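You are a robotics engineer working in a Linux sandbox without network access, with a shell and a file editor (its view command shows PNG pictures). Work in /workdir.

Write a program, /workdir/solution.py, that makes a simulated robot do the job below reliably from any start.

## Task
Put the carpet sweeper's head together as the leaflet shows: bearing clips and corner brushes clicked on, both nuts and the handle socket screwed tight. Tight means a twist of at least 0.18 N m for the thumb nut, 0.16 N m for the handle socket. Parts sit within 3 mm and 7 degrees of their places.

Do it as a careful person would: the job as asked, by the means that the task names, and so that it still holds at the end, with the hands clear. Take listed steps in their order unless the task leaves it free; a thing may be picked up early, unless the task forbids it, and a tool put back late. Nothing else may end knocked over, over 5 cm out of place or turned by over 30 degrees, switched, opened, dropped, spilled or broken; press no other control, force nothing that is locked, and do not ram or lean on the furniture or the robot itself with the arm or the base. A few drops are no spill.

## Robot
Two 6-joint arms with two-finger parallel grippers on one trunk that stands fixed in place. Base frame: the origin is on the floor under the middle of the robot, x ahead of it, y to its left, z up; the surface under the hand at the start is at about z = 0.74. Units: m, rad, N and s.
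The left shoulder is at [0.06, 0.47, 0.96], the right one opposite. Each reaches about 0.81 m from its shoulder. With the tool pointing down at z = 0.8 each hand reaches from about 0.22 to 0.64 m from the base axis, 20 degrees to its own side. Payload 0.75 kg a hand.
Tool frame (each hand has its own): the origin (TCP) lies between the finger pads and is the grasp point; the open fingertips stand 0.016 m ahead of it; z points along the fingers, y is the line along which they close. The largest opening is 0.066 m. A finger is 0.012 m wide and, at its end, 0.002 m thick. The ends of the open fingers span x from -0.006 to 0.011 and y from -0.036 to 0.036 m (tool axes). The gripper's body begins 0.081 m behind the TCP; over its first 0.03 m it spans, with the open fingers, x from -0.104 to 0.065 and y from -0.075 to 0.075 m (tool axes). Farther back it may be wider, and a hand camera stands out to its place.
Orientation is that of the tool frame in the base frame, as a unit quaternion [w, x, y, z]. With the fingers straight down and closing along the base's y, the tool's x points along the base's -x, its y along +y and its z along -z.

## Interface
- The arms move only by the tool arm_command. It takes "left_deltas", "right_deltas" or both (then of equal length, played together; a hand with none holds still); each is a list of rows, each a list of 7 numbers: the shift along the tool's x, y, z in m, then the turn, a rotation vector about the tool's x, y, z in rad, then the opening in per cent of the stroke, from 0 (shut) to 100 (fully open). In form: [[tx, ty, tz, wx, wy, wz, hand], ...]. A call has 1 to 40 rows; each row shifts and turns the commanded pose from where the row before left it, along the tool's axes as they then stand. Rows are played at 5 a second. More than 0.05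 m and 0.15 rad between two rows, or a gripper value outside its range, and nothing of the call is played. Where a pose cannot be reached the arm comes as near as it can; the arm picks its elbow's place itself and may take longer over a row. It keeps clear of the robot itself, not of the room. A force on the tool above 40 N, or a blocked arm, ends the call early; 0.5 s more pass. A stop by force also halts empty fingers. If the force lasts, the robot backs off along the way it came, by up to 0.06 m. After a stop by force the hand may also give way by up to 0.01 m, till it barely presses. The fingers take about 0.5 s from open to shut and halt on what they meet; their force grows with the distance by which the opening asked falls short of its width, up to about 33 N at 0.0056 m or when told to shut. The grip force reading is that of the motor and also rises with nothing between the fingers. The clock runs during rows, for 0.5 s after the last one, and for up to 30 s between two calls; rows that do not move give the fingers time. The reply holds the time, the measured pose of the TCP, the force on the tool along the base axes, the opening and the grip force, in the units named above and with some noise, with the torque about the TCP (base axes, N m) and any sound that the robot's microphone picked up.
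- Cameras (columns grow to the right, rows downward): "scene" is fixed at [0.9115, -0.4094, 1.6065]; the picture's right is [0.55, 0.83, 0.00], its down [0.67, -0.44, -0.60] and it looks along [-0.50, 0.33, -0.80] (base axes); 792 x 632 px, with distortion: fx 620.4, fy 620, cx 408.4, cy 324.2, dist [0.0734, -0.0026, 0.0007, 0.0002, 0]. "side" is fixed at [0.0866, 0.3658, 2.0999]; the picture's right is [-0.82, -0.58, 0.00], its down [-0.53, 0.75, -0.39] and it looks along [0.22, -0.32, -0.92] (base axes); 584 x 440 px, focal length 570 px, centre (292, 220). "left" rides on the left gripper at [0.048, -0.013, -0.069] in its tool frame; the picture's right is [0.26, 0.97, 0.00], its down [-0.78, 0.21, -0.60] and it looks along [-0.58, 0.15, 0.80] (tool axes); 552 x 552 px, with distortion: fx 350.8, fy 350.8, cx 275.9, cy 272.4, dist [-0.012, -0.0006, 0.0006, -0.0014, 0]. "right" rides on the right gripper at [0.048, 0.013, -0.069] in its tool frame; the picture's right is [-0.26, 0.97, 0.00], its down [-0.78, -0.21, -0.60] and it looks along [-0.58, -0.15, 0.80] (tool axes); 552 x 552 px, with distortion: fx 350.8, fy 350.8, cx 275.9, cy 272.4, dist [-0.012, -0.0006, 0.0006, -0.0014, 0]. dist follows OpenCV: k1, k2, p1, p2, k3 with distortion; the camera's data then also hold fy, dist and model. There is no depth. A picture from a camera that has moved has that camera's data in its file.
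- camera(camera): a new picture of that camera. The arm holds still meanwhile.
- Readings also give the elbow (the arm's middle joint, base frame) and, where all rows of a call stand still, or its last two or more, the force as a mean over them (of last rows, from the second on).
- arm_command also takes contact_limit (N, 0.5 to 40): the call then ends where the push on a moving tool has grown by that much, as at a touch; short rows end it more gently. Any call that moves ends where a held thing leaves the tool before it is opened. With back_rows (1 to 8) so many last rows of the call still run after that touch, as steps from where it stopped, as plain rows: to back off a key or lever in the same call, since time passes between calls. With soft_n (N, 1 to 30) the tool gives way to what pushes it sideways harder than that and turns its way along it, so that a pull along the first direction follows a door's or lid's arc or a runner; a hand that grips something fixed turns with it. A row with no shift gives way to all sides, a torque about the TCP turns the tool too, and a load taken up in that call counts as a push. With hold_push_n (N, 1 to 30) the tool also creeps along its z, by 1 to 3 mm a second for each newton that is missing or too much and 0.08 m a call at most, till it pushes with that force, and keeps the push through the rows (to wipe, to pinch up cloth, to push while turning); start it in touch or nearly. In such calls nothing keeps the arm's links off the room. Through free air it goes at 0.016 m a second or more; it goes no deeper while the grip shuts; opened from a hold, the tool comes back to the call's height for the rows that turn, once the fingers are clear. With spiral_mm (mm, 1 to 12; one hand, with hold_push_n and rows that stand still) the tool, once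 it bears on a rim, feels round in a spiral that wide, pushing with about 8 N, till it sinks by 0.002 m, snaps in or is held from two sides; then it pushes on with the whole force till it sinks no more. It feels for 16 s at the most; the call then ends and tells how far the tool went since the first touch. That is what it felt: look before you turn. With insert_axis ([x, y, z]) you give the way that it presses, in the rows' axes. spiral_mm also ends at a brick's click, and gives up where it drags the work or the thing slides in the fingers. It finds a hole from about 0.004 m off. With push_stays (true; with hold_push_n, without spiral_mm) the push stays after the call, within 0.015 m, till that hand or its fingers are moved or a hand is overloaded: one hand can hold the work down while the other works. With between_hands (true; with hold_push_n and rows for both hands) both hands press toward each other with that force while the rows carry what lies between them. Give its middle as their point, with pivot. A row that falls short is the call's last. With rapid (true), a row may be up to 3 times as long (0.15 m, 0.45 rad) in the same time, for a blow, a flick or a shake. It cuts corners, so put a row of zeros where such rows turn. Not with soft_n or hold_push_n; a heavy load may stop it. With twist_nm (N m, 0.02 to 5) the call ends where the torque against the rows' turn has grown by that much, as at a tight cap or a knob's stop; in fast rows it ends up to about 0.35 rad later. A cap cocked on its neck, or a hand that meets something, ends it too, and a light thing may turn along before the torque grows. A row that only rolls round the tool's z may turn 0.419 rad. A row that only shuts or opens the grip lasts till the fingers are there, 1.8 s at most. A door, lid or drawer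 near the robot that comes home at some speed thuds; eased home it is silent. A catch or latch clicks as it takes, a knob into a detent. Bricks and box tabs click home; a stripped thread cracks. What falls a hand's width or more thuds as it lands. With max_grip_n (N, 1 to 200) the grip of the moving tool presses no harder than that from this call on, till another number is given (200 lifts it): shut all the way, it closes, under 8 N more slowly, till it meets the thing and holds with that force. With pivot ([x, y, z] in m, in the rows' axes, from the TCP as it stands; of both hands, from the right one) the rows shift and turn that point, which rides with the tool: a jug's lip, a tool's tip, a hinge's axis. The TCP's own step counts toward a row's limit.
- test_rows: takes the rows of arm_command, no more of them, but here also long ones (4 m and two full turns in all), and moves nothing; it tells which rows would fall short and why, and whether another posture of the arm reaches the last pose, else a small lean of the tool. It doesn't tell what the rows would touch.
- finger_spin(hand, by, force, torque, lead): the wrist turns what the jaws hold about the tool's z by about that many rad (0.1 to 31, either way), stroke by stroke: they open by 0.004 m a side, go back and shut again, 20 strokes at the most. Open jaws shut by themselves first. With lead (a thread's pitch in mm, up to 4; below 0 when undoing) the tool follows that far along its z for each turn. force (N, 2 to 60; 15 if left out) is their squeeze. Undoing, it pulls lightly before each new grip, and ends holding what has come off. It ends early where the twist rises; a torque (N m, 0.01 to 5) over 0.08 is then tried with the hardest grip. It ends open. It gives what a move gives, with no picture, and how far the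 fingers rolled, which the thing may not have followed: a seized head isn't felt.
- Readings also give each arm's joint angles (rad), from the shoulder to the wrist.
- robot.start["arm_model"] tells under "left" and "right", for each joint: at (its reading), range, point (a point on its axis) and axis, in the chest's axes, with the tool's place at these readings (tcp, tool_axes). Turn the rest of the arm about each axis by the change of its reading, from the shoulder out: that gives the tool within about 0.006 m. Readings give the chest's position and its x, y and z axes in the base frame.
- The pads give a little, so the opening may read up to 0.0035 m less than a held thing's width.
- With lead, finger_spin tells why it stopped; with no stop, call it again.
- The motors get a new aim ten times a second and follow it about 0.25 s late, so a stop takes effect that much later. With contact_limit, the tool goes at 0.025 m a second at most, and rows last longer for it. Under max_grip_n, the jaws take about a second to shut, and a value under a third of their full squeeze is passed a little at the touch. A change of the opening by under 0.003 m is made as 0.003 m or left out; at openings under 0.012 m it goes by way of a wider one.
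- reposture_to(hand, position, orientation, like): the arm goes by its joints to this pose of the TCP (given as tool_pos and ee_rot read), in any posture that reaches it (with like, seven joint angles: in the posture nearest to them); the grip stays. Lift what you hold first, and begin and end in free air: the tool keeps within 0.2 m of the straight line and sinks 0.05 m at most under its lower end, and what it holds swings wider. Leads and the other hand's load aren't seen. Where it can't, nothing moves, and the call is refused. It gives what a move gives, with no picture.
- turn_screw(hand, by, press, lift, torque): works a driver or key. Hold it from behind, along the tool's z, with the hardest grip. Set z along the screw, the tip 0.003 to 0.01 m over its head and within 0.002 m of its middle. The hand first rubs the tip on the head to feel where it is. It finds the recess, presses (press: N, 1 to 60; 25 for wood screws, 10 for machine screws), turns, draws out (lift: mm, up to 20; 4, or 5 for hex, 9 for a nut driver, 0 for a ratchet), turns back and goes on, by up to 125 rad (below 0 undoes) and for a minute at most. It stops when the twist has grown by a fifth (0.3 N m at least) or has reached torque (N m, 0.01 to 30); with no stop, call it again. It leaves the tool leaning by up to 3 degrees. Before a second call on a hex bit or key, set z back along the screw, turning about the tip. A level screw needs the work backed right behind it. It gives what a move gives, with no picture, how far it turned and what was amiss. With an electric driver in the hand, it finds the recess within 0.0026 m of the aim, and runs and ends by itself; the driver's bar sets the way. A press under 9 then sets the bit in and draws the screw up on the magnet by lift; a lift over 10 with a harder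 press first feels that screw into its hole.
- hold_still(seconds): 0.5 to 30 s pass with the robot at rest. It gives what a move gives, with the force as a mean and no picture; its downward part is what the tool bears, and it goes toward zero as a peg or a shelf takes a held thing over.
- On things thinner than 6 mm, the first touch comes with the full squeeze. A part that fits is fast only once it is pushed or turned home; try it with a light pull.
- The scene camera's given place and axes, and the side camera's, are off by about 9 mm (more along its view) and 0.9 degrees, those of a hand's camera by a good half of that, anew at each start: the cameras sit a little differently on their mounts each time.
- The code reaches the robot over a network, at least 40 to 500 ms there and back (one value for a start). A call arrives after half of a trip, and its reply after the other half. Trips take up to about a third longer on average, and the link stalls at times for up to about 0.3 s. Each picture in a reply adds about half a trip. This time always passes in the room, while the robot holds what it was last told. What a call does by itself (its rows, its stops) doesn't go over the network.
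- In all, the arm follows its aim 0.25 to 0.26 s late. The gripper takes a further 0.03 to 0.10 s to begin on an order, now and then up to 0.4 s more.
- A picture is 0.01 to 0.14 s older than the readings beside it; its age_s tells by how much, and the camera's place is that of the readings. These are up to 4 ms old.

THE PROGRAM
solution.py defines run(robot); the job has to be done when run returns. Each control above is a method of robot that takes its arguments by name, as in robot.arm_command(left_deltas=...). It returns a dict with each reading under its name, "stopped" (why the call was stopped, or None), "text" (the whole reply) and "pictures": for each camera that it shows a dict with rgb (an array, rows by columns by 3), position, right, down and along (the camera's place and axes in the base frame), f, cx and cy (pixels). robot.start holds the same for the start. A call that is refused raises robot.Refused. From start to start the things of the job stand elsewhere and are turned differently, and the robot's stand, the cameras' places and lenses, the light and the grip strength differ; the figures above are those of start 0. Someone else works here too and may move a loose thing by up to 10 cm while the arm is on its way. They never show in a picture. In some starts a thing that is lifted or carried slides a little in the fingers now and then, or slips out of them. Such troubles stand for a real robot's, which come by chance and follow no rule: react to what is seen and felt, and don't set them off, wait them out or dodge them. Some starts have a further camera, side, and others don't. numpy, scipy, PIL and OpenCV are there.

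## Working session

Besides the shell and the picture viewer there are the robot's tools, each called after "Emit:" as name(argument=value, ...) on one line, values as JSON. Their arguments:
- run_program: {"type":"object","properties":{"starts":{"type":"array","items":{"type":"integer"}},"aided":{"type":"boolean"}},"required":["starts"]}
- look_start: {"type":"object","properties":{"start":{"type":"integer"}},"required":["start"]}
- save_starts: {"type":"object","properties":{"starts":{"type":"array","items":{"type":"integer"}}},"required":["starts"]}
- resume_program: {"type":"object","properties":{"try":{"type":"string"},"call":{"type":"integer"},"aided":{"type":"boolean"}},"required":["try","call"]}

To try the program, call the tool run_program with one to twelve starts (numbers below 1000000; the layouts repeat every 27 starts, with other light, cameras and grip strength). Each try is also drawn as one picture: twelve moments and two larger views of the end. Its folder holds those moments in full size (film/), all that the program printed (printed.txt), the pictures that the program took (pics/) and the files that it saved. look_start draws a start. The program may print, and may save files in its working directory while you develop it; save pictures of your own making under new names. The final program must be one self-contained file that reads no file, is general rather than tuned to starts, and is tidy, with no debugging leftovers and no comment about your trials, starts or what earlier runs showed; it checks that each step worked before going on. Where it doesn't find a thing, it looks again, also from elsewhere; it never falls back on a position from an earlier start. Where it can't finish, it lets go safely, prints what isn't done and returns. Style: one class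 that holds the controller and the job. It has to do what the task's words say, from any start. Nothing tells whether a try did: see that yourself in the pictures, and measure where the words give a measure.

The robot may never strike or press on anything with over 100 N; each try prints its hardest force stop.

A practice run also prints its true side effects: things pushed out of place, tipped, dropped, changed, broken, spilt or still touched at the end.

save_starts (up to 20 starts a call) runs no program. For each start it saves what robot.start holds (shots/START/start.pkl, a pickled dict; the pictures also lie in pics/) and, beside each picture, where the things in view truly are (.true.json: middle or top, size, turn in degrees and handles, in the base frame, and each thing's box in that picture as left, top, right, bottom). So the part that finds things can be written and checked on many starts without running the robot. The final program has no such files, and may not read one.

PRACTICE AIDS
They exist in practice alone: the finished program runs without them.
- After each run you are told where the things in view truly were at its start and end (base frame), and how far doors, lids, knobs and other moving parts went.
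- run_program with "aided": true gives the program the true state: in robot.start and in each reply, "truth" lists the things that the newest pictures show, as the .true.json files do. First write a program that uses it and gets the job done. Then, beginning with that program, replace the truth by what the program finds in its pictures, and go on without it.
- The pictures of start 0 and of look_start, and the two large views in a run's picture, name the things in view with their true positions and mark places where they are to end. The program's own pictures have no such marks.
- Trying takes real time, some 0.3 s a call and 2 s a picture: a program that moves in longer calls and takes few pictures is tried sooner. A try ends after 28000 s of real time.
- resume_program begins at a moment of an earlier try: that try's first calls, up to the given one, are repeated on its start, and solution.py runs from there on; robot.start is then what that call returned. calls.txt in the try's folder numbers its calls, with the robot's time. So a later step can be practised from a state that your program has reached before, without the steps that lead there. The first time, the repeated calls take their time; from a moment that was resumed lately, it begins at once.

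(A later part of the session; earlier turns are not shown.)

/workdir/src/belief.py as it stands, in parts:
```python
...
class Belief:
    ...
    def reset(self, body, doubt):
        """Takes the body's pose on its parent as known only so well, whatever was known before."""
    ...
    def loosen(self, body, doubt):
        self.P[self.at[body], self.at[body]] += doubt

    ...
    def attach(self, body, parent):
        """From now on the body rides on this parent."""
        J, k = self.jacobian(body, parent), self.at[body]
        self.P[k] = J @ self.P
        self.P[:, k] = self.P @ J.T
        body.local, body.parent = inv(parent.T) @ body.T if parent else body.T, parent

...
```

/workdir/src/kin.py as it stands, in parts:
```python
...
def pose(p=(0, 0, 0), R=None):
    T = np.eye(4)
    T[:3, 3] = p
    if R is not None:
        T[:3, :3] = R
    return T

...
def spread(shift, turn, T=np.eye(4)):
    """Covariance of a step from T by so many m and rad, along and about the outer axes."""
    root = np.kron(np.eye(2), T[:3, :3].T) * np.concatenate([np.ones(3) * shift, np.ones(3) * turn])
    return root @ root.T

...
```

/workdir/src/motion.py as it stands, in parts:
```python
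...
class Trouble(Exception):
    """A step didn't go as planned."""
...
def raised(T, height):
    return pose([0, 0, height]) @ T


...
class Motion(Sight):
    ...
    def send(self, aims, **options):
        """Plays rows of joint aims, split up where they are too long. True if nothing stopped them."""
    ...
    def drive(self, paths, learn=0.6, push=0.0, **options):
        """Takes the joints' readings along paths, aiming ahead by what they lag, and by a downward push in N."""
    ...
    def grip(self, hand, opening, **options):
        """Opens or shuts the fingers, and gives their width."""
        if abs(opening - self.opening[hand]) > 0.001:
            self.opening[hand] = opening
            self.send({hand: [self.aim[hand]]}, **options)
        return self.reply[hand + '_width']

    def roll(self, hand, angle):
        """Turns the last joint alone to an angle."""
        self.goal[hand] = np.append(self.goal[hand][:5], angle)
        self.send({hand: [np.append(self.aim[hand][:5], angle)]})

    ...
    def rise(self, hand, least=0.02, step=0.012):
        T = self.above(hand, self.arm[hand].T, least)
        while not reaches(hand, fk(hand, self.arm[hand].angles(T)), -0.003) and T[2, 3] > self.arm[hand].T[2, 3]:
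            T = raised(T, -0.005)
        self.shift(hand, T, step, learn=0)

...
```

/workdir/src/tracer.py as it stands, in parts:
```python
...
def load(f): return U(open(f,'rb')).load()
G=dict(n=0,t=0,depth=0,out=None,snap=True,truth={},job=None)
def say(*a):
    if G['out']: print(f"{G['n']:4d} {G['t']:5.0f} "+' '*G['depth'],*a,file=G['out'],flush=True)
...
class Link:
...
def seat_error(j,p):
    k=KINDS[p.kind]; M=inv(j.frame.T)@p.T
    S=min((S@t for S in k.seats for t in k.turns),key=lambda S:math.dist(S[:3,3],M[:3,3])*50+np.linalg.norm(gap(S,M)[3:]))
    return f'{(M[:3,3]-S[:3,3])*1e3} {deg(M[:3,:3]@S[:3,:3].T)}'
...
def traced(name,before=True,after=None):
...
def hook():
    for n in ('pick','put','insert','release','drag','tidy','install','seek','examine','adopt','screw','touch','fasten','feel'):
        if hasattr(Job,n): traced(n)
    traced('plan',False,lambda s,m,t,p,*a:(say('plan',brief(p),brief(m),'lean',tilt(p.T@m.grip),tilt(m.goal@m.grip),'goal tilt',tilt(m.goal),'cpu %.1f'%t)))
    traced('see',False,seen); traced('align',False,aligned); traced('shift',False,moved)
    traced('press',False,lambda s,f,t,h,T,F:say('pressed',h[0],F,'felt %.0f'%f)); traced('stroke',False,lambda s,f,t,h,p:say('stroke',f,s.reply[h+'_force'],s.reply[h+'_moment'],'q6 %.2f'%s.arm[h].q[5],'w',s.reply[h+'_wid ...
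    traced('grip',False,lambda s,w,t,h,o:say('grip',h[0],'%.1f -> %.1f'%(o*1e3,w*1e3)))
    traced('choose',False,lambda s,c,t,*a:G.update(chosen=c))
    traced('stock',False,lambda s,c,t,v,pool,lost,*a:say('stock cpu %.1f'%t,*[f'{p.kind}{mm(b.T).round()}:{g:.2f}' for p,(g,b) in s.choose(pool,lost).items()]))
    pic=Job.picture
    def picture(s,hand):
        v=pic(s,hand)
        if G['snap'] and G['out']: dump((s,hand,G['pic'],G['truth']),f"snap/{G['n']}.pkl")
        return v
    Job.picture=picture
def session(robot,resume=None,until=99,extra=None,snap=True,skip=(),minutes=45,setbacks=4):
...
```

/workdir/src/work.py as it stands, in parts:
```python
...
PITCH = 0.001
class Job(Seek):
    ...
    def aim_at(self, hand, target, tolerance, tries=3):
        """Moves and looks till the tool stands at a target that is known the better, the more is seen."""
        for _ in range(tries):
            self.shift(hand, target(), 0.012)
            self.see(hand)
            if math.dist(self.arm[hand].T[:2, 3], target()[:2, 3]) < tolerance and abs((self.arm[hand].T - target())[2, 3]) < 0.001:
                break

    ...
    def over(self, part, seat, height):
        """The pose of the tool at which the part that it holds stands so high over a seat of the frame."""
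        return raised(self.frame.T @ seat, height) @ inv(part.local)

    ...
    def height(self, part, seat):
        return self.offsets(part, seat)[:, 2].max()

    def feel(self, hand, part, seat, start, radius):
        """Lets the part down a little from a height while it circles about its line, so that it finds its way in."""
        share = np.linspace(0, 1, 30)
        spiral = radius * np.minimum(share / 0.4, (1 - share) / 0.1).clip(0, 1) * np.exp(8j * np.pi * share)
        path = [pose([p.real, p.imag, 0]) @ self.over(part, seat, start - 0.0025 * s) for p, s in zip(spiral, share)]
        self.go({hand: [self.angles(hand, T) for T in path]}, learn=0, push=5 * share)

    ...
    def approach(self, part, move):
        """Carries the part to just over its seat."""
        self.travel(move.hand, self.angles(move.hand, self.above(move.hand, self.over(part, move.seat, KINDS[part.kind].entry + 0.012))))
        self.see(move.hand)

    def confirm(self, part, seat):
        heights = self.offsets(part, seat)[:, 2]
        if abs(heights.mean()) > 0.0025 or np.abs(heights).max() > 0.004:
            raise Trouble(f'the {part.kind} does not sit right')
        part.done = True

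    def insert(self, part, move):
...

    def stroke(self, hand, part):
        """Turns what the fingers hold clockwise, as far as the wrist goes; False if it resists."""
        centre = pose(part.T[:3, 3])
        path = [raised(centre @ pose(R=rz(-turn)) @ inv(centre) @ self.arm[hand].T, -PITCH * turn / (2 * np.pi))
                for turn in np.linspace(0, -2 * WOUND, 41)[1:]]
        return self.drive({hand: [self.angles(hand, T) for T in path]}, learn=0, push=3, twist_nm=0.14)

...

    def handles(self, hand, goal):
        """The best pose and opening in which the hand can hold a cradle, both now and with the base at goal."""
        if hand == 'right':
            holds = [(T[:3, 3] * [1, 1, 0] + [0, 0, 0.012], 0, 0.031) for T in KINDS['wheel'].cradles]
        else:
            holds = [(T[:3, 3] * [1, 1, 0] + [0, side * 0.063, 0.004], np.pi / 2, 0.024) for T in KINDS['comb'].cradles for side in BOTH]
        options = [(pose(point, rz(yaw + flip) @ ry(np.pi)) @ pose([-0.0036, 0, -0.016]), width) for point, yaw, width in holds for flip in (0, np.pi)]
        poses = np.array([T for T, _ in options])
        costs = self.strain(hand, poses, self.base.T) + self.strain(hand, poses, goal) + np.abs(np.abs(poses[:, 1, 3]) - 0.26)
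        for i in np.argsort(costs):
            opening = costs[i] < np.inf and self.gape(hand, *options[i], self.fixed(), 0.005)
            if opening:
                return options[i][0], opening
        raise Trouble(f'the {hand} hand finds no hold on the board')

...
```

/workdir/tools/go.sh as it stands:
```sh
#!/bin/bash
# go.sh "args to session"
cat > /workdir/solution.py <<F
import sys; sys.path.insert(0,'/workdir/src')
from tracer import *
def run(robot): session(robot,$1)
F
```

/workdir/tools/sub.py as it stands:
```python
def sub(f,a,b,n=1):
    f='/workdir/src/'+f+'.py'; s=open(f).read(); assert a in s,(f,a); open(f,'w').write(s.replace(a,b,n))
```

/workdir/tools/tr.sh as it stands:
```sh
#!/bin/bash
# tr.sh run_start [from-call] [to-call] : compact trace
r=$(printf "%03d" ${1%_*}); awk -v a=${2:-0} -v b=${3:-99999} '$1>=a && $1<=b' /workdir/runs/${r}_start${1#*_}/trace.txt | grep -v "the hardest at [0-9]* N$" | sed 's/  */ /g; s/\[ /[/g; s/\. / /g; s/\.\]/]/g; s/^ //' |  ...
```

```bash
cd /workdir; PYTHONPATH=tools python - <<'E'
from sub import sub
sub('motion',"""        self.goal[hand] = np.append(self.goal[hand][:5], angle)
        self.send({hand: [np.append(self.aim[hand][:5], angle)]})""","""        self.goal[hand] = np.append(self.goal[hand][:5], angle)
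        angles = np.linspace(self.aim[hand][5], angle, int(abs(angle - self.aim[hand][5]) / 0.4) + 2)[1:]
        self.send({hand: [np.append(self.aim[hand][:5], turned) for turned in angles]})""")
E
tools/go.sh "resume=(25,19),minutes=20,setbacks=1"; cat src/sight.py
```

```text
from scipy.spatial.transform import Rotation
from belief import *
from vision import *
from models import *
from detect import *

HANDS = ('right', 'left')
LENS = {hand: pose([0.0478, s * 0.0128, -0.0692], rot(rotvec(np.array(
    [[-s * 0.2557, 0.9667, 0], [-0.776, -s * 0.205, -0.5966], [-0.5766, -s * 0.1535, 0.8025]]).T)))
    for hand, s in zip(HANDS, (1, -1))}


class Sight:
    def __init__(self, robot):
        self.robot, self.reply, self.belief = robot, robot.start, Belief()
        self.focus = None
        self.rng = np.random.default_rng(0)
        reset = self.belief.reset
        self.board = Body('board', np.eye(4), shape=SHAPES['board'])
        place = pose([-0.56, 0.025, -0.748])
        vague = spread([0.07, 0.07, 0.006], [0.003, 0.003, 0.05])
        self.base = reset(Body('base', place), carried(place) @ vague @ carried(place).T)
        self.room = Body('room', np.eye(4), shape=SHAPES['room'])
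        self.platform = Body('platform', np.eye(4), self.base, SHAPES['platform'])
        self.frame = reset(Body('frame', np.eye(4), shape=SHAPES['frame']), spread([7e-4, 7e-4, 2e-4], [0.001, 0.001, 0.005]))
        self.arm, self.lens, self.palm, self.fingers = {}, {}, {}, {}
        self.parts = [reset(Part(name), spread(0.1, 1)) for name, kind in KINDS.items() for _ in kind.seats]
        for hand in HANDS:
            arm = self.arm[hand] = reset(Arm(hand, self.base, ik(hand, self.measured(hand))), Arm.DOUBT)
            self.lens[hand] = reset(Body('lens', LENS[hand], arm), spread([0.0035, 0.0035, 0.006], 0.006))
            self.palm[hand] = Body('palm', np.eye(4), arm, SHAPES['palm'])
            self.fingers[hand] = [Body('finger', np.eye(4), arm, SHAPES[side]) for side in BOTH]
        self.take(robot.start)

    def measured(self, hand):
        return pose(self.reply[hand + '_tool_pos'], quat_matrix(self.reply[hand + '_ee_rot']))

    def listen(self, reply):
        """Counts the clicks that the part in focus makes."""
        if self.focus:
            self.focus.clicks += sum(reply['text'].partition('heard:')[2].count(sound) for sound in ('snap', 'click'))
        return reply

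    def take(self, reply):
        """Takes in the readings of a reply."""
        self.reply = self.listen(reply)
        for hand in HANDS:
            self.belief.move(self.arm[hand], ik(hand, self.measured(hand)))
            for finger, side in zip(self.fingers[hand], BOTH):
                finger.local = pose([0, side * reply[hand + '_width'] / 2, 0])
        return reply

    def bodies(self):
        hands = [body for hand in HANDS for body in (*self.fingers[hand], self.palm[hand])]
        return [self.board, self.frame, *(part for part in self.parts if part.known), *hands, self.room, self.platform]

    def picture(self, hand):
        return View(self.listen(self.robot.camera(camera=hand))['pictures'][hand], self.lens[hand])

    def align(self, view, body, least=0.3, slack=None):
        """Corrects the belief by the body's edges, if enough of them are found; gives their share.

        With slack, the body may have been moved by about that much, if that fits clearly better.
        """
        J, others = self.belief.jacobian(body, view.lens), [b for b in self.bodies() if b is not body]
        before = J @ self.belief.P @ J.T + spread(1.5e-4, 0.001)
        step, after, support = view.fit(body, others, before)
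        if slack is not None and support is not None:
            moved = view.fit(body, others, before + slack)
            if (moved[2] or 0) > max(support + 0.04, least):
                self.belief.loosen(body, slack)
                before, (step, after, support) = before + slack, moved
        if support is not None and support > least:
            self.belief.update(J, before, step, after)
        return support

    def find_lens(self, view, hand):
        """Finds how the camera sits on its mount from the outline of the fingers."""
        shifts = np.mgrid[-12:12.1:1.5, -12:12.1:1.5, -18:18.1:3].reshape(3, -1).T / 1000
        grey, score = cv2.GaussianBlur(view.hue[..., 2], (0, 0), 1.5), 0
        for finger in self.fingers[hand]:
            edges = Edges(view, finger.shape, finger.T, self.fingers[hand], most=60)
            out = edges.normal * np.diff((edges.sides() != DARK) * 1.0, axis=0).T
            uv = view.pixels(edges.X - shifts[:, None])
            score += np.clip(sample(grey, uv + 4 * out) - sample(grey, uv - 4 * out), -0.2, 0.4).sum(1)
        J = self.belief.jacobian(view.lens, self.arm[hand])[:3]
        self.belief.measure(J, shifts[score.argmax()], np.diag([0.002, 0.002, 0.003]) ** 2)
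        return all((self.align(view, finger) or 0) > 0.4 for finger in self.fingers[hand])

    def find_board(self, view, hand):
        """Finds the board by the colours of its mat and of the frame, wherever it may lie."""
        uv = view.grid(14)
        uv = uv[np.isinf(view.cast(self.fingers[hand], view.rays(uv))[0])]
        like = np.exp(likeness(sample(view.hue, uv)[:, None], np.arange(12)))
        shares = np.full((3, 12), 0.02)
        shares[0, [TABLE, DARK, MAT]], shares[1, MAT], shares[2, [DARK, MAT]] = (0.6, 0.2, 0.003), 0.8, (0.7, 0.1)
        worth = np.log(like @ shares.T / like.sum(1, keepdims=True) + 0.01)
        J = self.belief.jacobian(self.board, view.lens)
        doubt = J @ self.belief.P @ J.T
        centre, width, rays, eye = np.zeros(6), 2 * doubt, view.rays(uv), view.T[:3, 3]
        for count in (1500, 600) + (300,) * 8:
            steps = self.rng.multivariate_normal(centre, width, count)
            R = Rotation.from_rotvec(steps[:, 3:]).as_matrix()
            d, e = rays @ R, (eye - steps[:, None, :3]) @ R
            mat, top = (np.abs(e[..., :2] + d[..., :2] * (z - e[..., 2:]) / np.minimum(d[..., 2:], -0.01) - [x, 0])
                        for x, z in ((-0.06, 0), (0, 0.025)))
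            area = np.where((top < (0.098, 0.107)).all(2), 2, (mat < (0.18, 0.44)).all(2))
            score = worth[np.arange(len(uv)), area].sum(1) / 6 - ((steps @ np.linalg.inv(doubt)) * steps).sum(1) / 2
            best = steps[np.argsort(-score)[:40]]
            centre, width = best.mean(0), 1.3 * np.cov(best.T) + 0.1 * width
        self.belief.measure(J, centre, spread(0.006, 0.02))
        return min(self.align(view, self.board) or 0, self.align(view, self.frame) or 0) > 0.35

    def see(self, hand):
        """Takes a picture and corrects the belief by all that it shows."""
        view = self.picture(hand)
        if self.reply[hand + '_width'] > 0.02:
            for finger in self.fingers[hand]:
                self.align(view, finger, 0.45)
        vague = np.trace(self.belief.doubt(view.lens)[3:, 3:]) > 0.02 ** 2
        support = self.align(view, self.board, 0.4)
        if vague and (support or 1) <= 0.4:
            self.find_board(view, hand)
        self.align(view, self.frame, 0.4)
        for part in sorted((part for part in self.parts if part.known), key=lambda part: -part.shape.radius):
            self.belief.loosen(part, spread(5e-5, 5e-4))
            self.track(view, part)
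        return view

    def track(self, view, part):
        """Follows a part in a view. The socket's seams tell which way round it lies."""
        slack = None
        if part.parent in self.arm.values():
            slack = carried(part.local) @ spread([0.003, 2e-4, 0.003], [0.01, 0.12, 0.01]) @ carried(part.local).T
        elif part is self.focus:
            slack = spread([0.003, 0.003, 0.001], [0.03, 0.03, 0.08], part.T)
        part.support = self.align(view, part, 0.4, slack)
        if (part.support or 0) > 0.4 and not part.parent:
            self.settle(part)
            if part.kind == 'socket':
                turned = part.T @ pose(R=rx(np.pi))
                part.sense += view.seams(part.T) - view.seams(turned)
                if part.sense < 0:
                    part.local, part.sense = turned, -part.sense
                    self.belief.reset(part, spread(0.001, 0.02))

    def settle(self, part):
        """A part that seems to lie about flat on the mat or on the table does lie flat there."""
        flat = lying_flat(part.kind, part.T, 0.0025)
        if flat is not None:
            rows = np.kron(np.eye(2), flat[:3, :3])[2:5]
            self.belief.measure(rows @ self.belief.jacobian(part), rows @ gap(part.T, flat), np.diag([2e-4, 0.004, 0.004]) ** 2)

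    def adopt(self, part, T, view, doubt=0.002):
        """Takes the part to lie at T, where the view shows it."""
        part.parent, part.local, part.known, part.sense = None, T, True, 0.0
        self.belief.reset(part, spread(doubt, min(25, 1 / part.shape.radius) * doubt))
        self.settle(part)
        self.track(view, part)

    def choose(self, pool, lost):
        """Gives each lost part the best of the pool's poses that no other part takes up."""
        chosen = {}
        for grade, kind, T in sorted(pool, key=lambda entry: -entry[0]):
            part = next((part for part in lost if part.kind == kind and part not in chosen), None)
            body = Body(kind, T, shape=SHAPES[kind])
            taken = [other for _, other in chosen.values()] + [other for other in self.parts if other.known]
            if part and grade > 0.75 and not any(body.overlaps(other) for other in taken):
                chosen[part] = grade, body
        return chosen

    def within(self, P, anywhere):
        """Whether points are over the table where parts are laid out, or anywhere over it."""
        mat = np.abs(P[..., :2] - [-0.06, 0])
        P = apply(inv(self.room.T), P)
        table = (P[..., 0] > -0.29) & (P[..., 0] < np.where(anywhere & (np.abs(P[..., 1]) > 0.27), 0.3, 0.132)) & (P[..., 1] > -0.66) & (P[..., 1] < (0.66 if anywhere else 0.46))
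        return table | np.all(mat < [0.19, 0.45], axis=-1)

    def stock(self, view, pool, lost, anywhere):
        """Adds to the pool where the view may show the lost parts, the large ones first."""
        for large in (True, False):
            kinds = {part.kind for part in lost if (part.shape.radius > 0.04 or part.kind == 'wheel') == large}
            if kinds:
                found = [body for _, body in self.choose(pool, lost).values() if body.kind not in kinds and not large]
                search = Search(view, self.bodies() + found)
                for kind in sorted(kinds):
                    for cradle in (T for T in KINDS[kind].cradles if view.shows(view.project(T[:3, 3]))):
                        grade, T = search.grade(kind, cradle)
                        pool += [(grade + 0.3, kind, cradle)] * int(grade > 0.7 and math.dist(T[:3, 3], cradle[:3, 3]) < 0.005)
                    if anywhere or not KINDS[kind].cradles:
                        pool += [(grade, kind, T) for grade, T in search.find(kind, lambda P: self.within(P, anywhere))]
```

Emit:
resume_program(try="025_start0", call=306, aided=true)

```text
start 0: the program ran to its end; ended at 1065 s after 246 calls; force stops 0; side effects: none; picture: runs/027_start0/film.png
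truly, at the start (base frame, m): brush roller middle [0.62, -0.335, 0.773], turned 0.0 degrees; sweeper wheel middle [0.529, -0.245, 0.773], turned 0.0 degrees; sweeper wheel middle [0.529, -0.303, 0.773], turned 0.0 degrees; fluff pan middle [0.422, 0.353, 0.771], turned -74.0 degrees; brush comb middle [0.415, 0.135, 0.771], turned -90.0 degrees; sweeper wheel middle [0.529, -0.361, 0.773], turned 0.0 degrees; sweeper wheel middle [0.529, -0.419, 0.773], turned 0.0 degrees; fluff pan middle [0.352, 0.315, 0.771], turned -90.0 degrees; brush comb middle [0.355, 0.135, 0.771], turned -90.0 degrees; sweeper hood middle [0.57, 0.275, 0.772], turned -90.0 degrees; handle yoke middle [0.415, -0.085, 0.775], turned 0.0 degrees; bearing clip middle [0.4, -0.324, 0.752], turned -68.0 degrees; corner brush middle [0.381, -0.243, 0.759], turned -104.0 degrees; thumb nut middle [0.314, 0.085, 0.752], turned 154.0 degrees; bearing clip middle [0.453, -0.189, 0.752], turned 113.0 degrees; corner brush middle [0.392, -0.46, 0.759], turned 90.0 degrees
truly, at the end (base frame, m): brush roller middle [0.523, -0.514, 0.773], turned -2.0 degrees; sweeper wheel middle [0.435, -0.422, 0.773], turned -2.0 degrees; sweeper wheel middle [0.434, -0.48, 0.773], turned -2.0 degrees; fluff pan middle [0.344, 0.179, 0.771], turned -76.0 degrees; brush comb middle [0.331, -0.039, 0.771], turned -92.0 degrees; sweeper wheel middle [0.432, -0.538, 0.773], turned -2.0 degrees; sweeper wheel middle [0.431, -0.596, 0.773], turned -2.0 degrees; fluff pan middle [0.317, 0.064, 0.771], turned -2.0 degrees; brush comb middle [0.271, -0.037, 0.771], turned -92.0 degrees; sweeper hood middle [0.472, -0.203, 0.799], turned 88.0 degrees; handle yoke middle [0.472, -0.202, 0.841], turned 88.0 degrees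; bearing clip middle [0.304, -0.497, 0.752], turned -70.0 degrees; corner brush middle [0.395, -0.073, 0.774], turned -151.0 degrees; thumb nut middle [0.392, -0.2, 0.839], turned 31.0 degrees; bearing clip middle [0.36, -0.364, 0.752], turned 113.0 degrees; corner brush middle [0.388, -0.327, 0.774], turned 27.0 degrees
Setback: the nut does not sit right.
```

```bash
cd /workdir; W=330 tools/tr.sh 27_0 324 420 | grep -v "shift r"
```

```text
324 548 see r b0.79 f0.53 nut s0.70 err [-0.6 -0.5 13 ] [-0.1 0.2 2.9] in hand [-0.4 0.2 10.3]
324 548 feel right nut@[79 -1 104]t0 [80 0 91] 0.0126 0.0010
326 555 see r b0.80 f0.33 nut s0.68 err [0.5 -0.5 7.1] [-0.1 -0.4 2.9] in hand [-0.4 0.2 10.3]
327 564 stroke True [-13.6, -6.0, 2.4] [0.06, -0.24, 0.04] q6 2.65 w 0.0257 33.3
328 565 grip r 38.0 -> 37.7
330 569 see r b0.79 f0.59 nut s0.61 err [0.5 -0.5 6.1] [-0.2 -0.7 2.9]
332 570 see r b0.79 f0.76 nut s0.67 err [0.7 -0.4 6.2] [-0.2 -1 2.9]
334 572 see r b0.78 f0.76 nut s0.68 err [1.2 -0.2 7.1] [-0.8 -1.9 1.6]
335 574 grip r 0.0 -> 25.5
336 583 stroke True [10.0, 4.8, -3.6] [0.02, -0.15, 0.03] q6 2.64 w 0.0252 9.7
337 584 grip r 38.0 -> 38.2
339 587 see r b0.80 f0.63 nut s0.65 err [1.3 -0.4 6.1] [-1 -2.3 1.5]
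341 589 see r b0.78 f0.51 nut s0.71 err [1.4 -0.4 6.2] [-1.1 -2.5 1.3]
343 590 see r b0.80 f0.79 nut s0.68 err [1.5 -0.4 6.1] [-1.2 -2.5 1.4]
344 593 grip r 0.0 -> 26.0
345 603 stroke True [-10.6, -4.9, -0.8] [0.11, -0.35, 0.04] q6 2.64 w 0.0252 9.6
346 604 grip r 38.0 -> 38.2
348 607 see r b0.80 f0.76 nut s0.67 err [1.6 -0.3 5.2] [-1.3 -2.7 1.3]
350 609 see r b0.79 f0.72 nut s0.70 err [1.7 -0.3 5.3] [-1.2 -2.7 1.2]
352 610 see r b0.80 f0.76 nut s0.71 err [1.7 -0.3 5.2] [-1.3 -2.7 1.1]
353 612 grip r 0.0 -> 26.5
354 622 stroke True [19.8, 11.3, 0.1] [-0.1, 0.18, 0.02] q6 2.64 w 0.0252 10.3
355 623 grip r 38.0 -> 38.2
357 627 see r b0.79 f0.55 nut s0.69 err [1.6 -0.3 4.4] [-1.3 -2.8 1 ]
359 628 see r b0.76 f0.70 nut s0.68 err [1.6 -0.3 4.4] [-1.3 -2.7 1 ]
361 630 see r b0.79 f0.77 nut s0.69 err [1.6 -0.3 4.4] [-1.3 -2.8 0.9]
362 632 grip r 0.0 -> 26.5
363 644 stroke True [-7.8, -3.3, -5.1] [0.08, -0.3, 0.03] q6 2.64 w 0.0252 9.9
364 645 grip r 38.0 -> 38.2
366 649 see r b0.80 f0.77 nut s0.66 err [1.6 -0.5 3.7] [-1.2 -2.7 0.8]
368 650 see r b0.78 f0.77 nut s0.65 err [1.7 -0.5 3.7] [-1.2 -2.7 0.8]
370 651 see r b0.79 f0.78 nut s0.64 err [1.7 -0.4 3.7] [-1.2 -2.7 0.7]
371 653 grip r 0.0 -> 26.5
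372 664 stroke True [4.7, 2.5, -2.4] [-0.07, 0.06, 0.04] q6 2.64 w 0.0252 9.7
373 666 grip r 38.0 -> 38.2
375 669 see r b0.79 f0.62 nut s0.65 err [1.7 -0.5 3 ] [-1.1 -2.8 0.7]
377 670 see r b0.78 f0.60 nut s0.67 err [1.8 -0.5 2.9] [-1.1 -2.8 0.6]
379 672 see r b0.80 f0.73 nut s0.67 err [1.8 -0.5 2.9] [-1.1 -2.7 0.6]
380 674 grip r 0.0 -> 26.5
382 684 stroke True [0.0, 0.1, -2.7] [-0.18, 0.23, 0.08] q6 2.64 w 0.0252 9.1
383 685 grip r 38.0 -> 38.2
385 688 see r b0.80 f0.67 nut s0.70 err [2.1 -0.3 2 ] [-1 -2.7 0.6]
387 690 see r b0.79 f0.59 nut s0.72 err [2.1 -0.2 2 ] [-0.9 -2.7 0.6]
389 691 see r b0.79 f0.72 nut s0.70 err [2.2 -0.2 1.9] [-0.9 -2.7 0.5]
390 693 grip r 0.0 -> 26.5
391 700 !! arm_command stopped in row 19 (right hand): the torque grew by the amount asked; the commanded pose is now the measured one
392 700 stroke False [-1.9, 0.2, -0.3] [-0.07, -0.11, 0.0] q6 -0.26 w 0.0257 11.8
393 702 grip r 38.0 -> 37.7
395 704 see r b0.77 f0.69 nut s0.68 err [2.4 -0.2 1.5] [-0.9 -2.6 0.5]
397 705 see r b0.73 f0.77 nut s0.69 err [2.4 -0.2 1.5] [-0.8 -2.6 0.5]
399 706 see r b0.76 f0.78 nut s0.71 err [2.5 -0.2 1.5] [-0.8 -2.5 0.5]
400 728 !! finger_spin fingers rolled: 0.297 | strokes: 1 | stopped: the grip shut on nothing
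400 728 spin {'by': 6, 'force': 15, 'torque': 0.27, 'lead': 1.0} [0.5631, -0.222, 0.8594] [-8.0, -5.0, -2.0] [0.0, -0.25, -0.03] 0.0 [0.44, 0.91, 0.0, 0.79, 0.05, 1.49, -1.66] the grip shut on nothing
402 730 grip r 38.0 -> 38.0
404 732 see r b0.79 f0.19 nut s0.69 err [2.4 -0.3 1.6] [-0.9 -2.5 0.5]
406 734 see r b0.80 f0.68 nut s0.72 err [2.4 -0.3 1.6] [-0.9 -2.5 0.5]
408 735 see r b0.80 f0.74 nut s0.73 err [2.4 -0.2 1.6] [-0.8 -2.6 0.5]
410 738 see r b0.81 f0.66 nut s0.76 err [2.3 -0.2 1.5] [-0.8 -2.6 0.5]
410 738 == step 20 call 410
410 738 install nut [-80 0 91]
410 738 plan nut@[-193 -65 7]t0 r>[-81 -1 91]SEAT lean 0 0 goal tilt 0 cpu 0.4
410 738 pick nut@[-193 -65 7]t0 r>[-81 -1 91]SEAT
413 746 see r b0.82 f0.75 nut s0.77 [-193.8 -65.2 7.3] t0
415 748 see r b0.82 f0.79 nut s0.75 [-193.9 -65.4 7.4] t0
417 749 see r b0.82 f0.79 nut s0.71 [-194 -65.4 7.3] t0
419 751 see r b0.81 f0.78 nut s0.68 [-193.9 -65.4 7.3] t0
420 752 grip r 0.0 -> 25.5
```

```bash
cd /workdir; W=330 tools/tr.sh 27_0 421 | grep -v "shift r" | grep -v "grip r 38" | awk '!/see r/ || c++%3==0' | cut -c1-260
```

```text
421 754 screw nut@[-194 -64 33]t0 r>[-81 -1 91]SEAT
424 761 see r b0.79 f0.00 nut s0.72 err [0.3 -0.7 23.9] [0.5 -2 -1.5] in hand [0.8 0.1 10.5]
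428 764 feel right nut@[-82 -2 105]t0 [-80 0 91] 0.0126 0.0010
430 771 see r b0.74 f0.00 nut s0.74 err [1.5 -0.1 7.6] [-0 -0.5 -1.7] in hand [1 0.2 10.4]
432 783 stroke True [-3.6, -1.4, 2.0] [-0.02, -0.21, 0.09] q6 2.67 w 0.0247 33.1
439 790 see r b0.81 f0.00 nut s0.73 err [2.1 0.1 6.9] [0.1 -1.5 -1.8] comb:0.28
440 792 grip r 0.0 -> 26.5
441 801 stroke True [-2.3, -0.9, 1.5] [-0.01, 0.13, 0.05] q6 2.63 w 0.0265 9.8
448 808 see r b0.81 f0.00 nut s0.71 err [2.3 0.2 6.3] [-0 -2 -1.8] comb:0.32
449 810 grip r 0.0 -> 25.5
450 820 stroke True [7.4, 5.7, 0.6] [-0.01, 0.19, -0.05] q6 2.64 w 0.0252 9.9
456 827 grip r 0.0 -> 26.0
457 839 stroke True [-7.1, -3.1, 1.9] [0.21, -0.23, 0.03] q6 2.64 w 0.0252 10.2
460 843 see r b0.85 f0.00 nut s0.68 err [2.4 -0.1 4.6] [-0.1 -2.3 -1.8]
465 848 grip r 0.0 -> 26.5
467 860 stroke True [3.7, 4.7, -1.4] [-0.05, 0.0, 0.08] q6 2.63 w 0.0265 10.0
470 864 see r b0.82 f0.00 nut s0.71 err [2.5 -0.3 4.1] [-0.1 -2.5 -1.8]
475 869 grip r 0.0 -> 25.5
477 880 stroke True [-0.3, 1.6, 1.0] [-0.08, 0.19, 0.04] q6 2.64 w 0.0252 9.7
480 884 see r b0.84 f0.00 nut s0.70 err [2.5 -0.4 3.5] [-0.2 -2.7 -1.7]
485 889 grip r 0.0 -> 26.3
486 901 stroke True [10.2, 10.2, -5.9] [-0.02, 0.06, 0.08] q6 2.63 w 0.0252 10.1
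489 906 see r b0.82 f0.00 nut s0.74 err [2.5 -0.6 2.5] [-0.1 -2.8 -1.7]
494 910 grip r 0.0 -> 26.5
495 916 !! arm_command stopped in row 17 (right hand): the torque grew by the amount asked; the commanded pose is now the measured one
496 917 stroke False [-2.1, -2.8, 0.8] [0.18, -0.12, -0.01] q6 -0.61 w 0.0221 10.0
499 920 see r b0.74 f0.00 nut s0.17 err [2.5 -0.6 2.6] [-0.1 -2.8 -1.7] hood:0.40
504 944 !! finger_spin fingers rolled: 1.798 | strokes: 2 | stopped: the grip shut on nothing
504 944 spin {'by': 6, 'force': 15, 'torque': 0.27, 'lead': 1.0} [0.3806, -0.2235, 0.8446] [-4.0, -2.0, 2.0] [0.02, -0.17, 0.04] 0.0 [0.62, 0.41, 0.0, 1.76, 0.07, 1.07, -0.2] the grip shut on nothing
508 948 see r b0.67 f0.00 nut s0.01 err [2.3 -0.2 2.2] [-0.1 -2.9 -1.8] clip:0.37 brush:0.10 hood:0.10 yoke:0.16
514 955 see r b0.84 f0.00 nut s0.74 err [2.2 -0.2 2.9] [-0.2 -2.9 -1.8]
514 955 TROUBLE the nut does not sit right
514 955 seek None
514 955 install nut [-80 0 91]
514 955 plan nut@[-79 -1 94]t3 r>[-82 -1 91]SEAT lean 3 0 goal tilt 0 cpu 0.5
514 955 pick nut@[-79 -1 94]t3 r>[-82 -1 91]SEAT
521 968 see r b0.80 f0.70 nut s0.69 err [-0.5 0.3 2 ] [1.3 -0.8 -0.3]
524 971 grip r 0.0 -> 25.5
525 973 screw nut@[-82 -4 112]t1 r>[-82 -1 91]SEAT
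530 982 see r b0.72 f0.00 nut s0.66 err [-1.4 -1.3 13.5] [-0 0.4 -2.3] in hand [-1.4 0.1 16 ] hood:0.29 yoke:0.45
532 983 feel right nut@[-83 -2 103]t0 [-80 0 91] 0.0126 0.0010
535 998 !! arm_command stopped in row 26 (right hand): the torque grew by the amount asked; the commanded pose is now the measured one
536 999 stroke False [-1.5, -0.3, -2.7] [0.08, -0.14, 0.02] q6 0.71 w 0.0247 32.9
539 1002 see r b0.82 f0.00 nut s0.71 err [-0.4 0.5 9.1] [0 -0.3 -2.2] hood:0.40
542 1054 !! finger_spin fingers rolled: 1.78 | strokes: 2 | stopped: the grip shut on nothing
542 1054 spin {'by': 6, 'force': 15, 'torque': 0.27, 'lead': 1.0} [0.3861, -0.2153, 0.8395] [-5.0, -6.0, 4.0] [-0.05, -0.4, 0.07] 0.0242 [0.63, 0.44, 0.0, 1.72, 0.08, 1.06, -0.02] the grip shut on nothing
548 1060 see r b0.68 f0.00 nut s0.02 err [-0.4 0.5 9.2] [0 -0.4 -2.2] clip:0.11 brush:0.23 hood:0.02 yoke:0.12
552 1065 TROUBLE the nut does not sit right
552 1065 work.py", line 136, in confirm | raise Trouble(f'the {part.kind} does not sit right') | motion.Trouble: the nut does not sit right | | During handling of the above exception, another exception occurred: | | Traceback (most recent call last): | b,i+1,G
```

View /workdir/runs/027_start0/film.png

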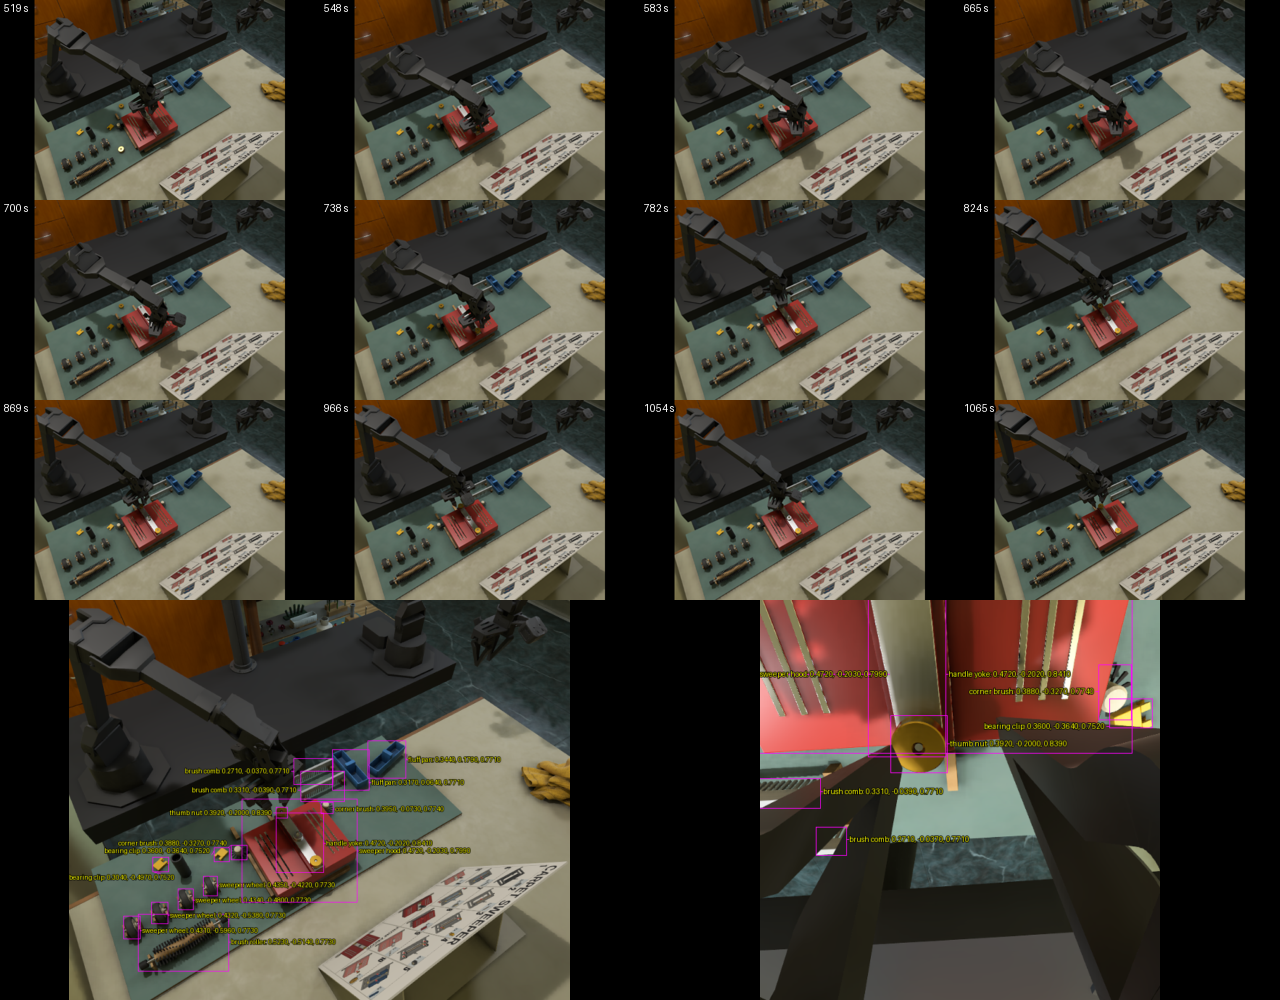

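```bash
cd /workdir; cat src/belief.py | sed -n 1,93p; PYTHONPATH=tools:src python - <<'E'
from tracer import *
j,h,pic,tr=load('runs/027_start0/snap/514.pkl')
print([t for t in tr if 'nut' in str(t)])
E
```

```text
from shapes import *


class Arm(Body):
    """A tool frame. It truly lies off its reading by joint offsets, by sag and by a small rest."""

    REST = spread(0.0006, 0.003)
    DOUBT = block_diag(np.diag([0.03] * 6 + [0.003, 0.005, 0.015, 0.015]) ** 2, REST)

    def __init__(self, hand, base, q):
        super().__init__(hand, None, base)
        self.q, self.error = q, np.zeros(16)
        self.correct(0)

    def bent(self, q):
        """The true joint angles at the readings q."""
        return q + self.error[:6] + np.pad(self.error[6:10] * loads(self.kind, q)[1:5], 1)

    def correct(self, change):
        self.error += change
        self.local = fk(self.kind, self.bent(self.q)) @ step_of(self.error[10:])

    def effect(self):
        J = np.kron(np.eye(2), self.local[:3, :3].T) @ jacobian(self.kind, self.bent(self.q))
        return np.hstack([J, (J * loads(self.kind, self.q))[:, 1:5], np.eye(6)])

    def angles(self, T):
        """The readings at which the tool truly stands at T; NaN if there are none."""
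        q = ik(self.kind, inv(self.parent.T) @ T @ inv(step_of(self.error[10:])))
        return 2 * q - self.bent(q - self.error[:6]) - self.error[:6]


class Belief:
    """A Kalman filter over the unknowns of all bodies."""

    def __init__(self):
        self.at, self.P = {}, np.zeros((0, 0))

    def reset(self, body, doubt):
        """Takes the body's pose on its parent as known only so well, whatever was known before."""
        if body not in self.at:
            self.at[body] = slice(len(self.P), len(self.P) + len(doubt))
            self.P = np.pad(self.P, (0, len(doubt)))
        k = self.at[body]
        self.P[k] = self.P[:, k] = 0
        self.P[k, k] = doubt
        return body

    def loosen(self, body, doubt):
        self.P[self.at[body], self.at[body]] += doubt

    def jacobian(self, body, seen_from=None):
        """How the body's pose, as seen from another body, depends on the unknowns."""
        J = carried(body.local) @ self.jacobian(body.parent) if body.parent else np.zeros((6, len(self.P)))
        if body in self.at:
            J[:, self.at[body]] += body.effect()
        return J - carried(inv(seen_from.T) @ body.T) @ self.jacobian(seen_from) if seen_from else J

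    def doubt(self, body, seen_from=None):
        J = self.jacobian(body, seen_from)
        return J @ self.P @ J.T

    def attach(self, body, parent):
        """From now on the body rides on this parent."""
        J, k = self.jacobian(body, parent), self.at[body]
        self.P[k] = J @ self.P
        self.P[:, k] = self.P @ J.T
        body.local, body.parent = inv(parent.T) @ body.T if parent else body.T, parent

    def move(self, arm, q):
        """The arm stands at new readings; the farther it went, the less of its small rest still holds."""
        kept = math.exp(-np.linalg.norm(q - arm.q) / 0.5)
        k = slice(self.at[arm].stop - 6, self.at[arm].stop)
        self.P[k] *= kept
        self.P[:, k] *= kept
        self.P[k, k] += (1 - kept ** 2) * arm.REST
        arm.q = q
        arm.error[10:] *= kept
        arm.correct(0)

    def update(self, J, before, step, after):
        """A fit has moved the pose with the Jacobian J by step, and its doubt from before to after."""
        gain = self.P @ J.T @ np.linalg.inv(before)
        change = gain @ step
        self.P -= gain @ (before - after) @ gain.T
        self.P = (self.P + self.P.T) / 2
        for body, k in self.at.items():
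            body.correct(change[k])

    def measure(self, J, step, noise):
        """The pose with the Jacobian J was measured to lie a step away."""
        before = J @ self.P @ J.T + noise
        self.update(J, before, step, before * 0)Traceback (most recent call last):
  File "<stdin>", line 1, in <module>
  File "/workdir/src/tracer.py", line 3, in <module>
    from work import *
  File "/workdir/src/work.py", line 1, in <module>
    from seek import *
  File "/workdir/src/seek.py", line 1, in <module>
    from plan import *
  File "/workdir/src/plan.py", line 1, in <module>
    from motion import *
  File "/workdir/src/motion.py", line 3, in <module>
    from sight import *
  File "/workdir/src/sight.py", line 2, in <module>
    from belief import *
  File "/workdir/src/belief.py", line 1, in <module>
    from shapes import *
  File "/workdir/src/shapes.py", line 5, in <module>
    from kin import *
  File "/workdir/src/kin.py", line 3, in <module>
    import cv2
ModuleNotFoundError: No module named 'cv2'
```

```bash
cd /workdir; python - <<'E'
import sys; sys.path.insert(0,'tools')
from sub import sub
import re
sub('motion','''    def roll(self, hand, angle):
        """Turns the last joint alone to an angle."""''','''    def roll(self, hand, angle, step=0.4, **options):
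        """Turns the last joint alone to an angle. True if nothing stopped it."""''')
sub('motion','''/ 0.4) + 2)[1:]
        self.send({hand: [np.append(self.aim[hand][:5], turned) for turned in angles]})''','''/ step) + 2)[1:]
        return self.send({hand: [np.append(self.aim[hand][:5], turned) for turned in angles]}, **options)''')
s=open('src/work.py').read()
a=s.index('    def stroke('); b=s.index('    def handles(')
s=s[:a]+'''    def stroke(self, part, move, squeeze, step, twist):
        """Turns a part down its thread, winds the wrist back and comes to it anew. False if it resisted with that twist."""
        hand = move.hand
        self.grip(hand, 0, max_grip_n=squeeze)
        self.drive({hand: [self.goal[hand]]}, learn=0, push=3)
        free = self.roll(hand, min(WOUND + 38 * step, -WOUND), step, twist_nm=twist)
        part.local = raised(part.local, -PITCH * (self.arm[hand].q[5] - WOUND) / (2 * np.pi))
        self.belief.loosen(part, spread([0, 0, 3e-4], 0))
        self.grip(hand, move.width + 0.012)
        self.roll(hand, WOUND)
        self.see(hand)
        if np.linalg.norm(gap(self.arm[hand].T, part.T @ move.grip)[:3]) > 0.0012:
            self.aim_at(hand, lambda: part.T @ move.grip, 0.001, 2)
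        return free

    def screw(self, part, move):
        hand, kind = move.hand, KINDS[part.kind]
        seat = move.seat @ pose(R=rz(self.angles(hand, self.over(part, move.seat, 0))[5] - WOUND))
        move = move._replace(seat=seat)
        self.approach(part, move)
        for attempt in range(4):
            self.aim_at(hand, lambda: self.over(part, seat, kind.entry + 0.003), 0.0008, 2)
            self.feel(hand, part, seat, kind.entry + 0.0005, 0.001 + 0.0006 * attempt)
            self.see(hand)
            if self.height(part, seat) < kind.entry - 0.0015:
                break
        else:
            raise Trouble(f'the {part.kind} does not find its stud')
        self.belief.attach(part, self.frame)
        part.local, self.focus = pose(part.local[:3, 3], seat[:3, :3]), None
        self.belief.reset(part, spread(3e-4, 0.002))
        for _ in range(16):
            if not self.stroke(part, move, 15, 0.4, 0.12):
                break
        EXPERIMENT(self, part, move)
        self.rise(hand, 0.03, 0.006)
        self.see(hand)
        self.confirm(part, seat)

'''+s[b:]
open('src/work.py','w').write(s)
s=open('src/tracer.py').read()
s=s.replace("""lambda s,f,t,h,p:say('stroke',f,s.reply[h+'_force'],s.reply[h+'_moment'],'q6 %.2f'%s.arm[h].q[5],'w',s.reply[h+'_width'],s.reply[h+'_gripper_force']))""",
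"""lambda s,f,t,p,m,*a:say('stroke',f,seat_error(s,p),'s%.2f'%(p.support or 0),'hand',gap(p.T@m.grip,s.arm[m.hand].T)[:3]*1e3,[(x['centre'],x['yaw']) for x in G['truth'] if 'nut' in x['name']]))
    traced('roll',False,lambda s,f,t,h,a,*r:a>WOUND and say('roll',f,s.reply[h+'_force'],s.reply[h+'_moment'],'q6 %.2f'%s.arm[h].q[5],'w',s.reply[h+'_width'],s.reply[h+'_gripper_force']))""")
open('src/tracer.py','w').write(s)
E
cat > solution.py <<'E'
import sys; sys.path.insert(0,'/workdir/src')
from tracer import *
import work
def EXPERIMENT(s,part,move):
    h=move.hand
    s.grip(h,0,max_grip_n=200)
    for i in range(26):
        q=np.append(s.aim[h][:5],s.aim[h][5]+(0.06 if i<16 else 0.15)); s.send({h:[q]*3})
        s.picture(h)
        say('EXP aim %.2f q6 %.2f'%(q[5],s.arm[h].q[5]),s.reply[h+'_moment'],s.reply[h+'_force'],s.reply[h+'_width'],s.reply[h+'_gripper_force'],[(x['centre'],x['yaw']) for x in G['truth'] if 'nut' in x['name']])
    s.grip(h,move.width+0.012)
work.EXPERIMENT=EXPERIMENT
def run(robot): session(robot,resume=(25,19),skip=(20,),until=21,minutes=20,setbacks=0)
E
```

```text
(no output)
```

Emit:
resume_program(try="025_start0", call=306, aided=true)

```text
start 0: the program ran to its end; ended at 701 s after 151 calls; force stops 0; side effects: none; picture: runs/028_start0/film.png
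truly, at the start (base frame, m): brush roller middle [0.62, -0.335, 0.773], turned 0.0 degrees; sweeper wheel middle [0.529, -0.245, 0.773], turned 0.0 degrees; sweeper wheel middle [0.529, -0.303, 0.773], turned 0.0 degrees; fluff pan middle [0.422, 0.353, 0.771], turned -74.0 degrees; brush comb middle [0.415, 0.135, 0.771], turned -90.0 degrees; sweeper wheel middle [0.529, -0.361, 0.773], turned 0.0 degrees; sweeper wheel middle [0.529, -0.419, 0.773], turned 0.0 degrees; fluff pan middle [0.352, 0.315, 0.771], turned -90.0 degrees; brush comb middle [0.355, 0.135, 0.771], turned -90.0 degrees; sweeper hood middle [0.57, 0.275, 0.772], turned -90.0 degrees; handle yoke middle [0.415, -0.085, 0.775], turned 0.0 degrees; bearing clip middle [0.4, -0.324, 0.752], turned -68.0 degrees; corner brush middle [0.381, -0.243, 0.759], turned -104.0 degrees; thumb nut middle [0.314, 0.085, 0.752], turned 154.0 degrees; bearing clip middle [0.453, -0.189, 0.752], turned 113.0 degrees; corner brush middle [0.392, -0.46, 0.759], turned 90.0 degrees
truly, at the end (base frame, m): brush roller middle [0.524, -0.512, 0.773], turned -2.0 degrees; sweeper wheel middle [0.437, -0.42, 0.773], turned -2.0 degrees; sweeper wheel middle [0.435, -0.478, 0.773], turned -2.0 degrees; fluff pan middle [0.346, 0.181, 0.771], turned -76.0 degrees; brush comb middle [0.333, -0.037, 0.771], turned -92.0 degrees; sweeper wheel middle [0.434, -0.536, 0.773], turned -2.0 degrees; sweeper wheel middle [0.432, -0.594, 0.773], turned -2.0 degrees; fluff pan middle [0.318, 0.066, 0.771], turned -2.0 degrees; brush comb middle [0.273, -0.035, 0.771], turned -92.0 degrees; sweeper hood middle [0.474, -0.201, 0.799], turned 88.0 degrees; handle yoke middle [0.473, -0.2, 0.841], turned 88.0 degrees; bearing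 clip middle [0.305, -0.495, 0.752], turned -70.0 degrees; corner brush middle [0.397, -0.071, 0.774], turned -152.0 degrees; thumb nut middle [0.393, -0.198, 0.839], turned -55.0 degrees; bearing clip middle [0.362, -0.362, 0.752], turned 113.0 degrees; corner brush middle [0.389, -0.324, 0.774], turned 27.0 degrees
```

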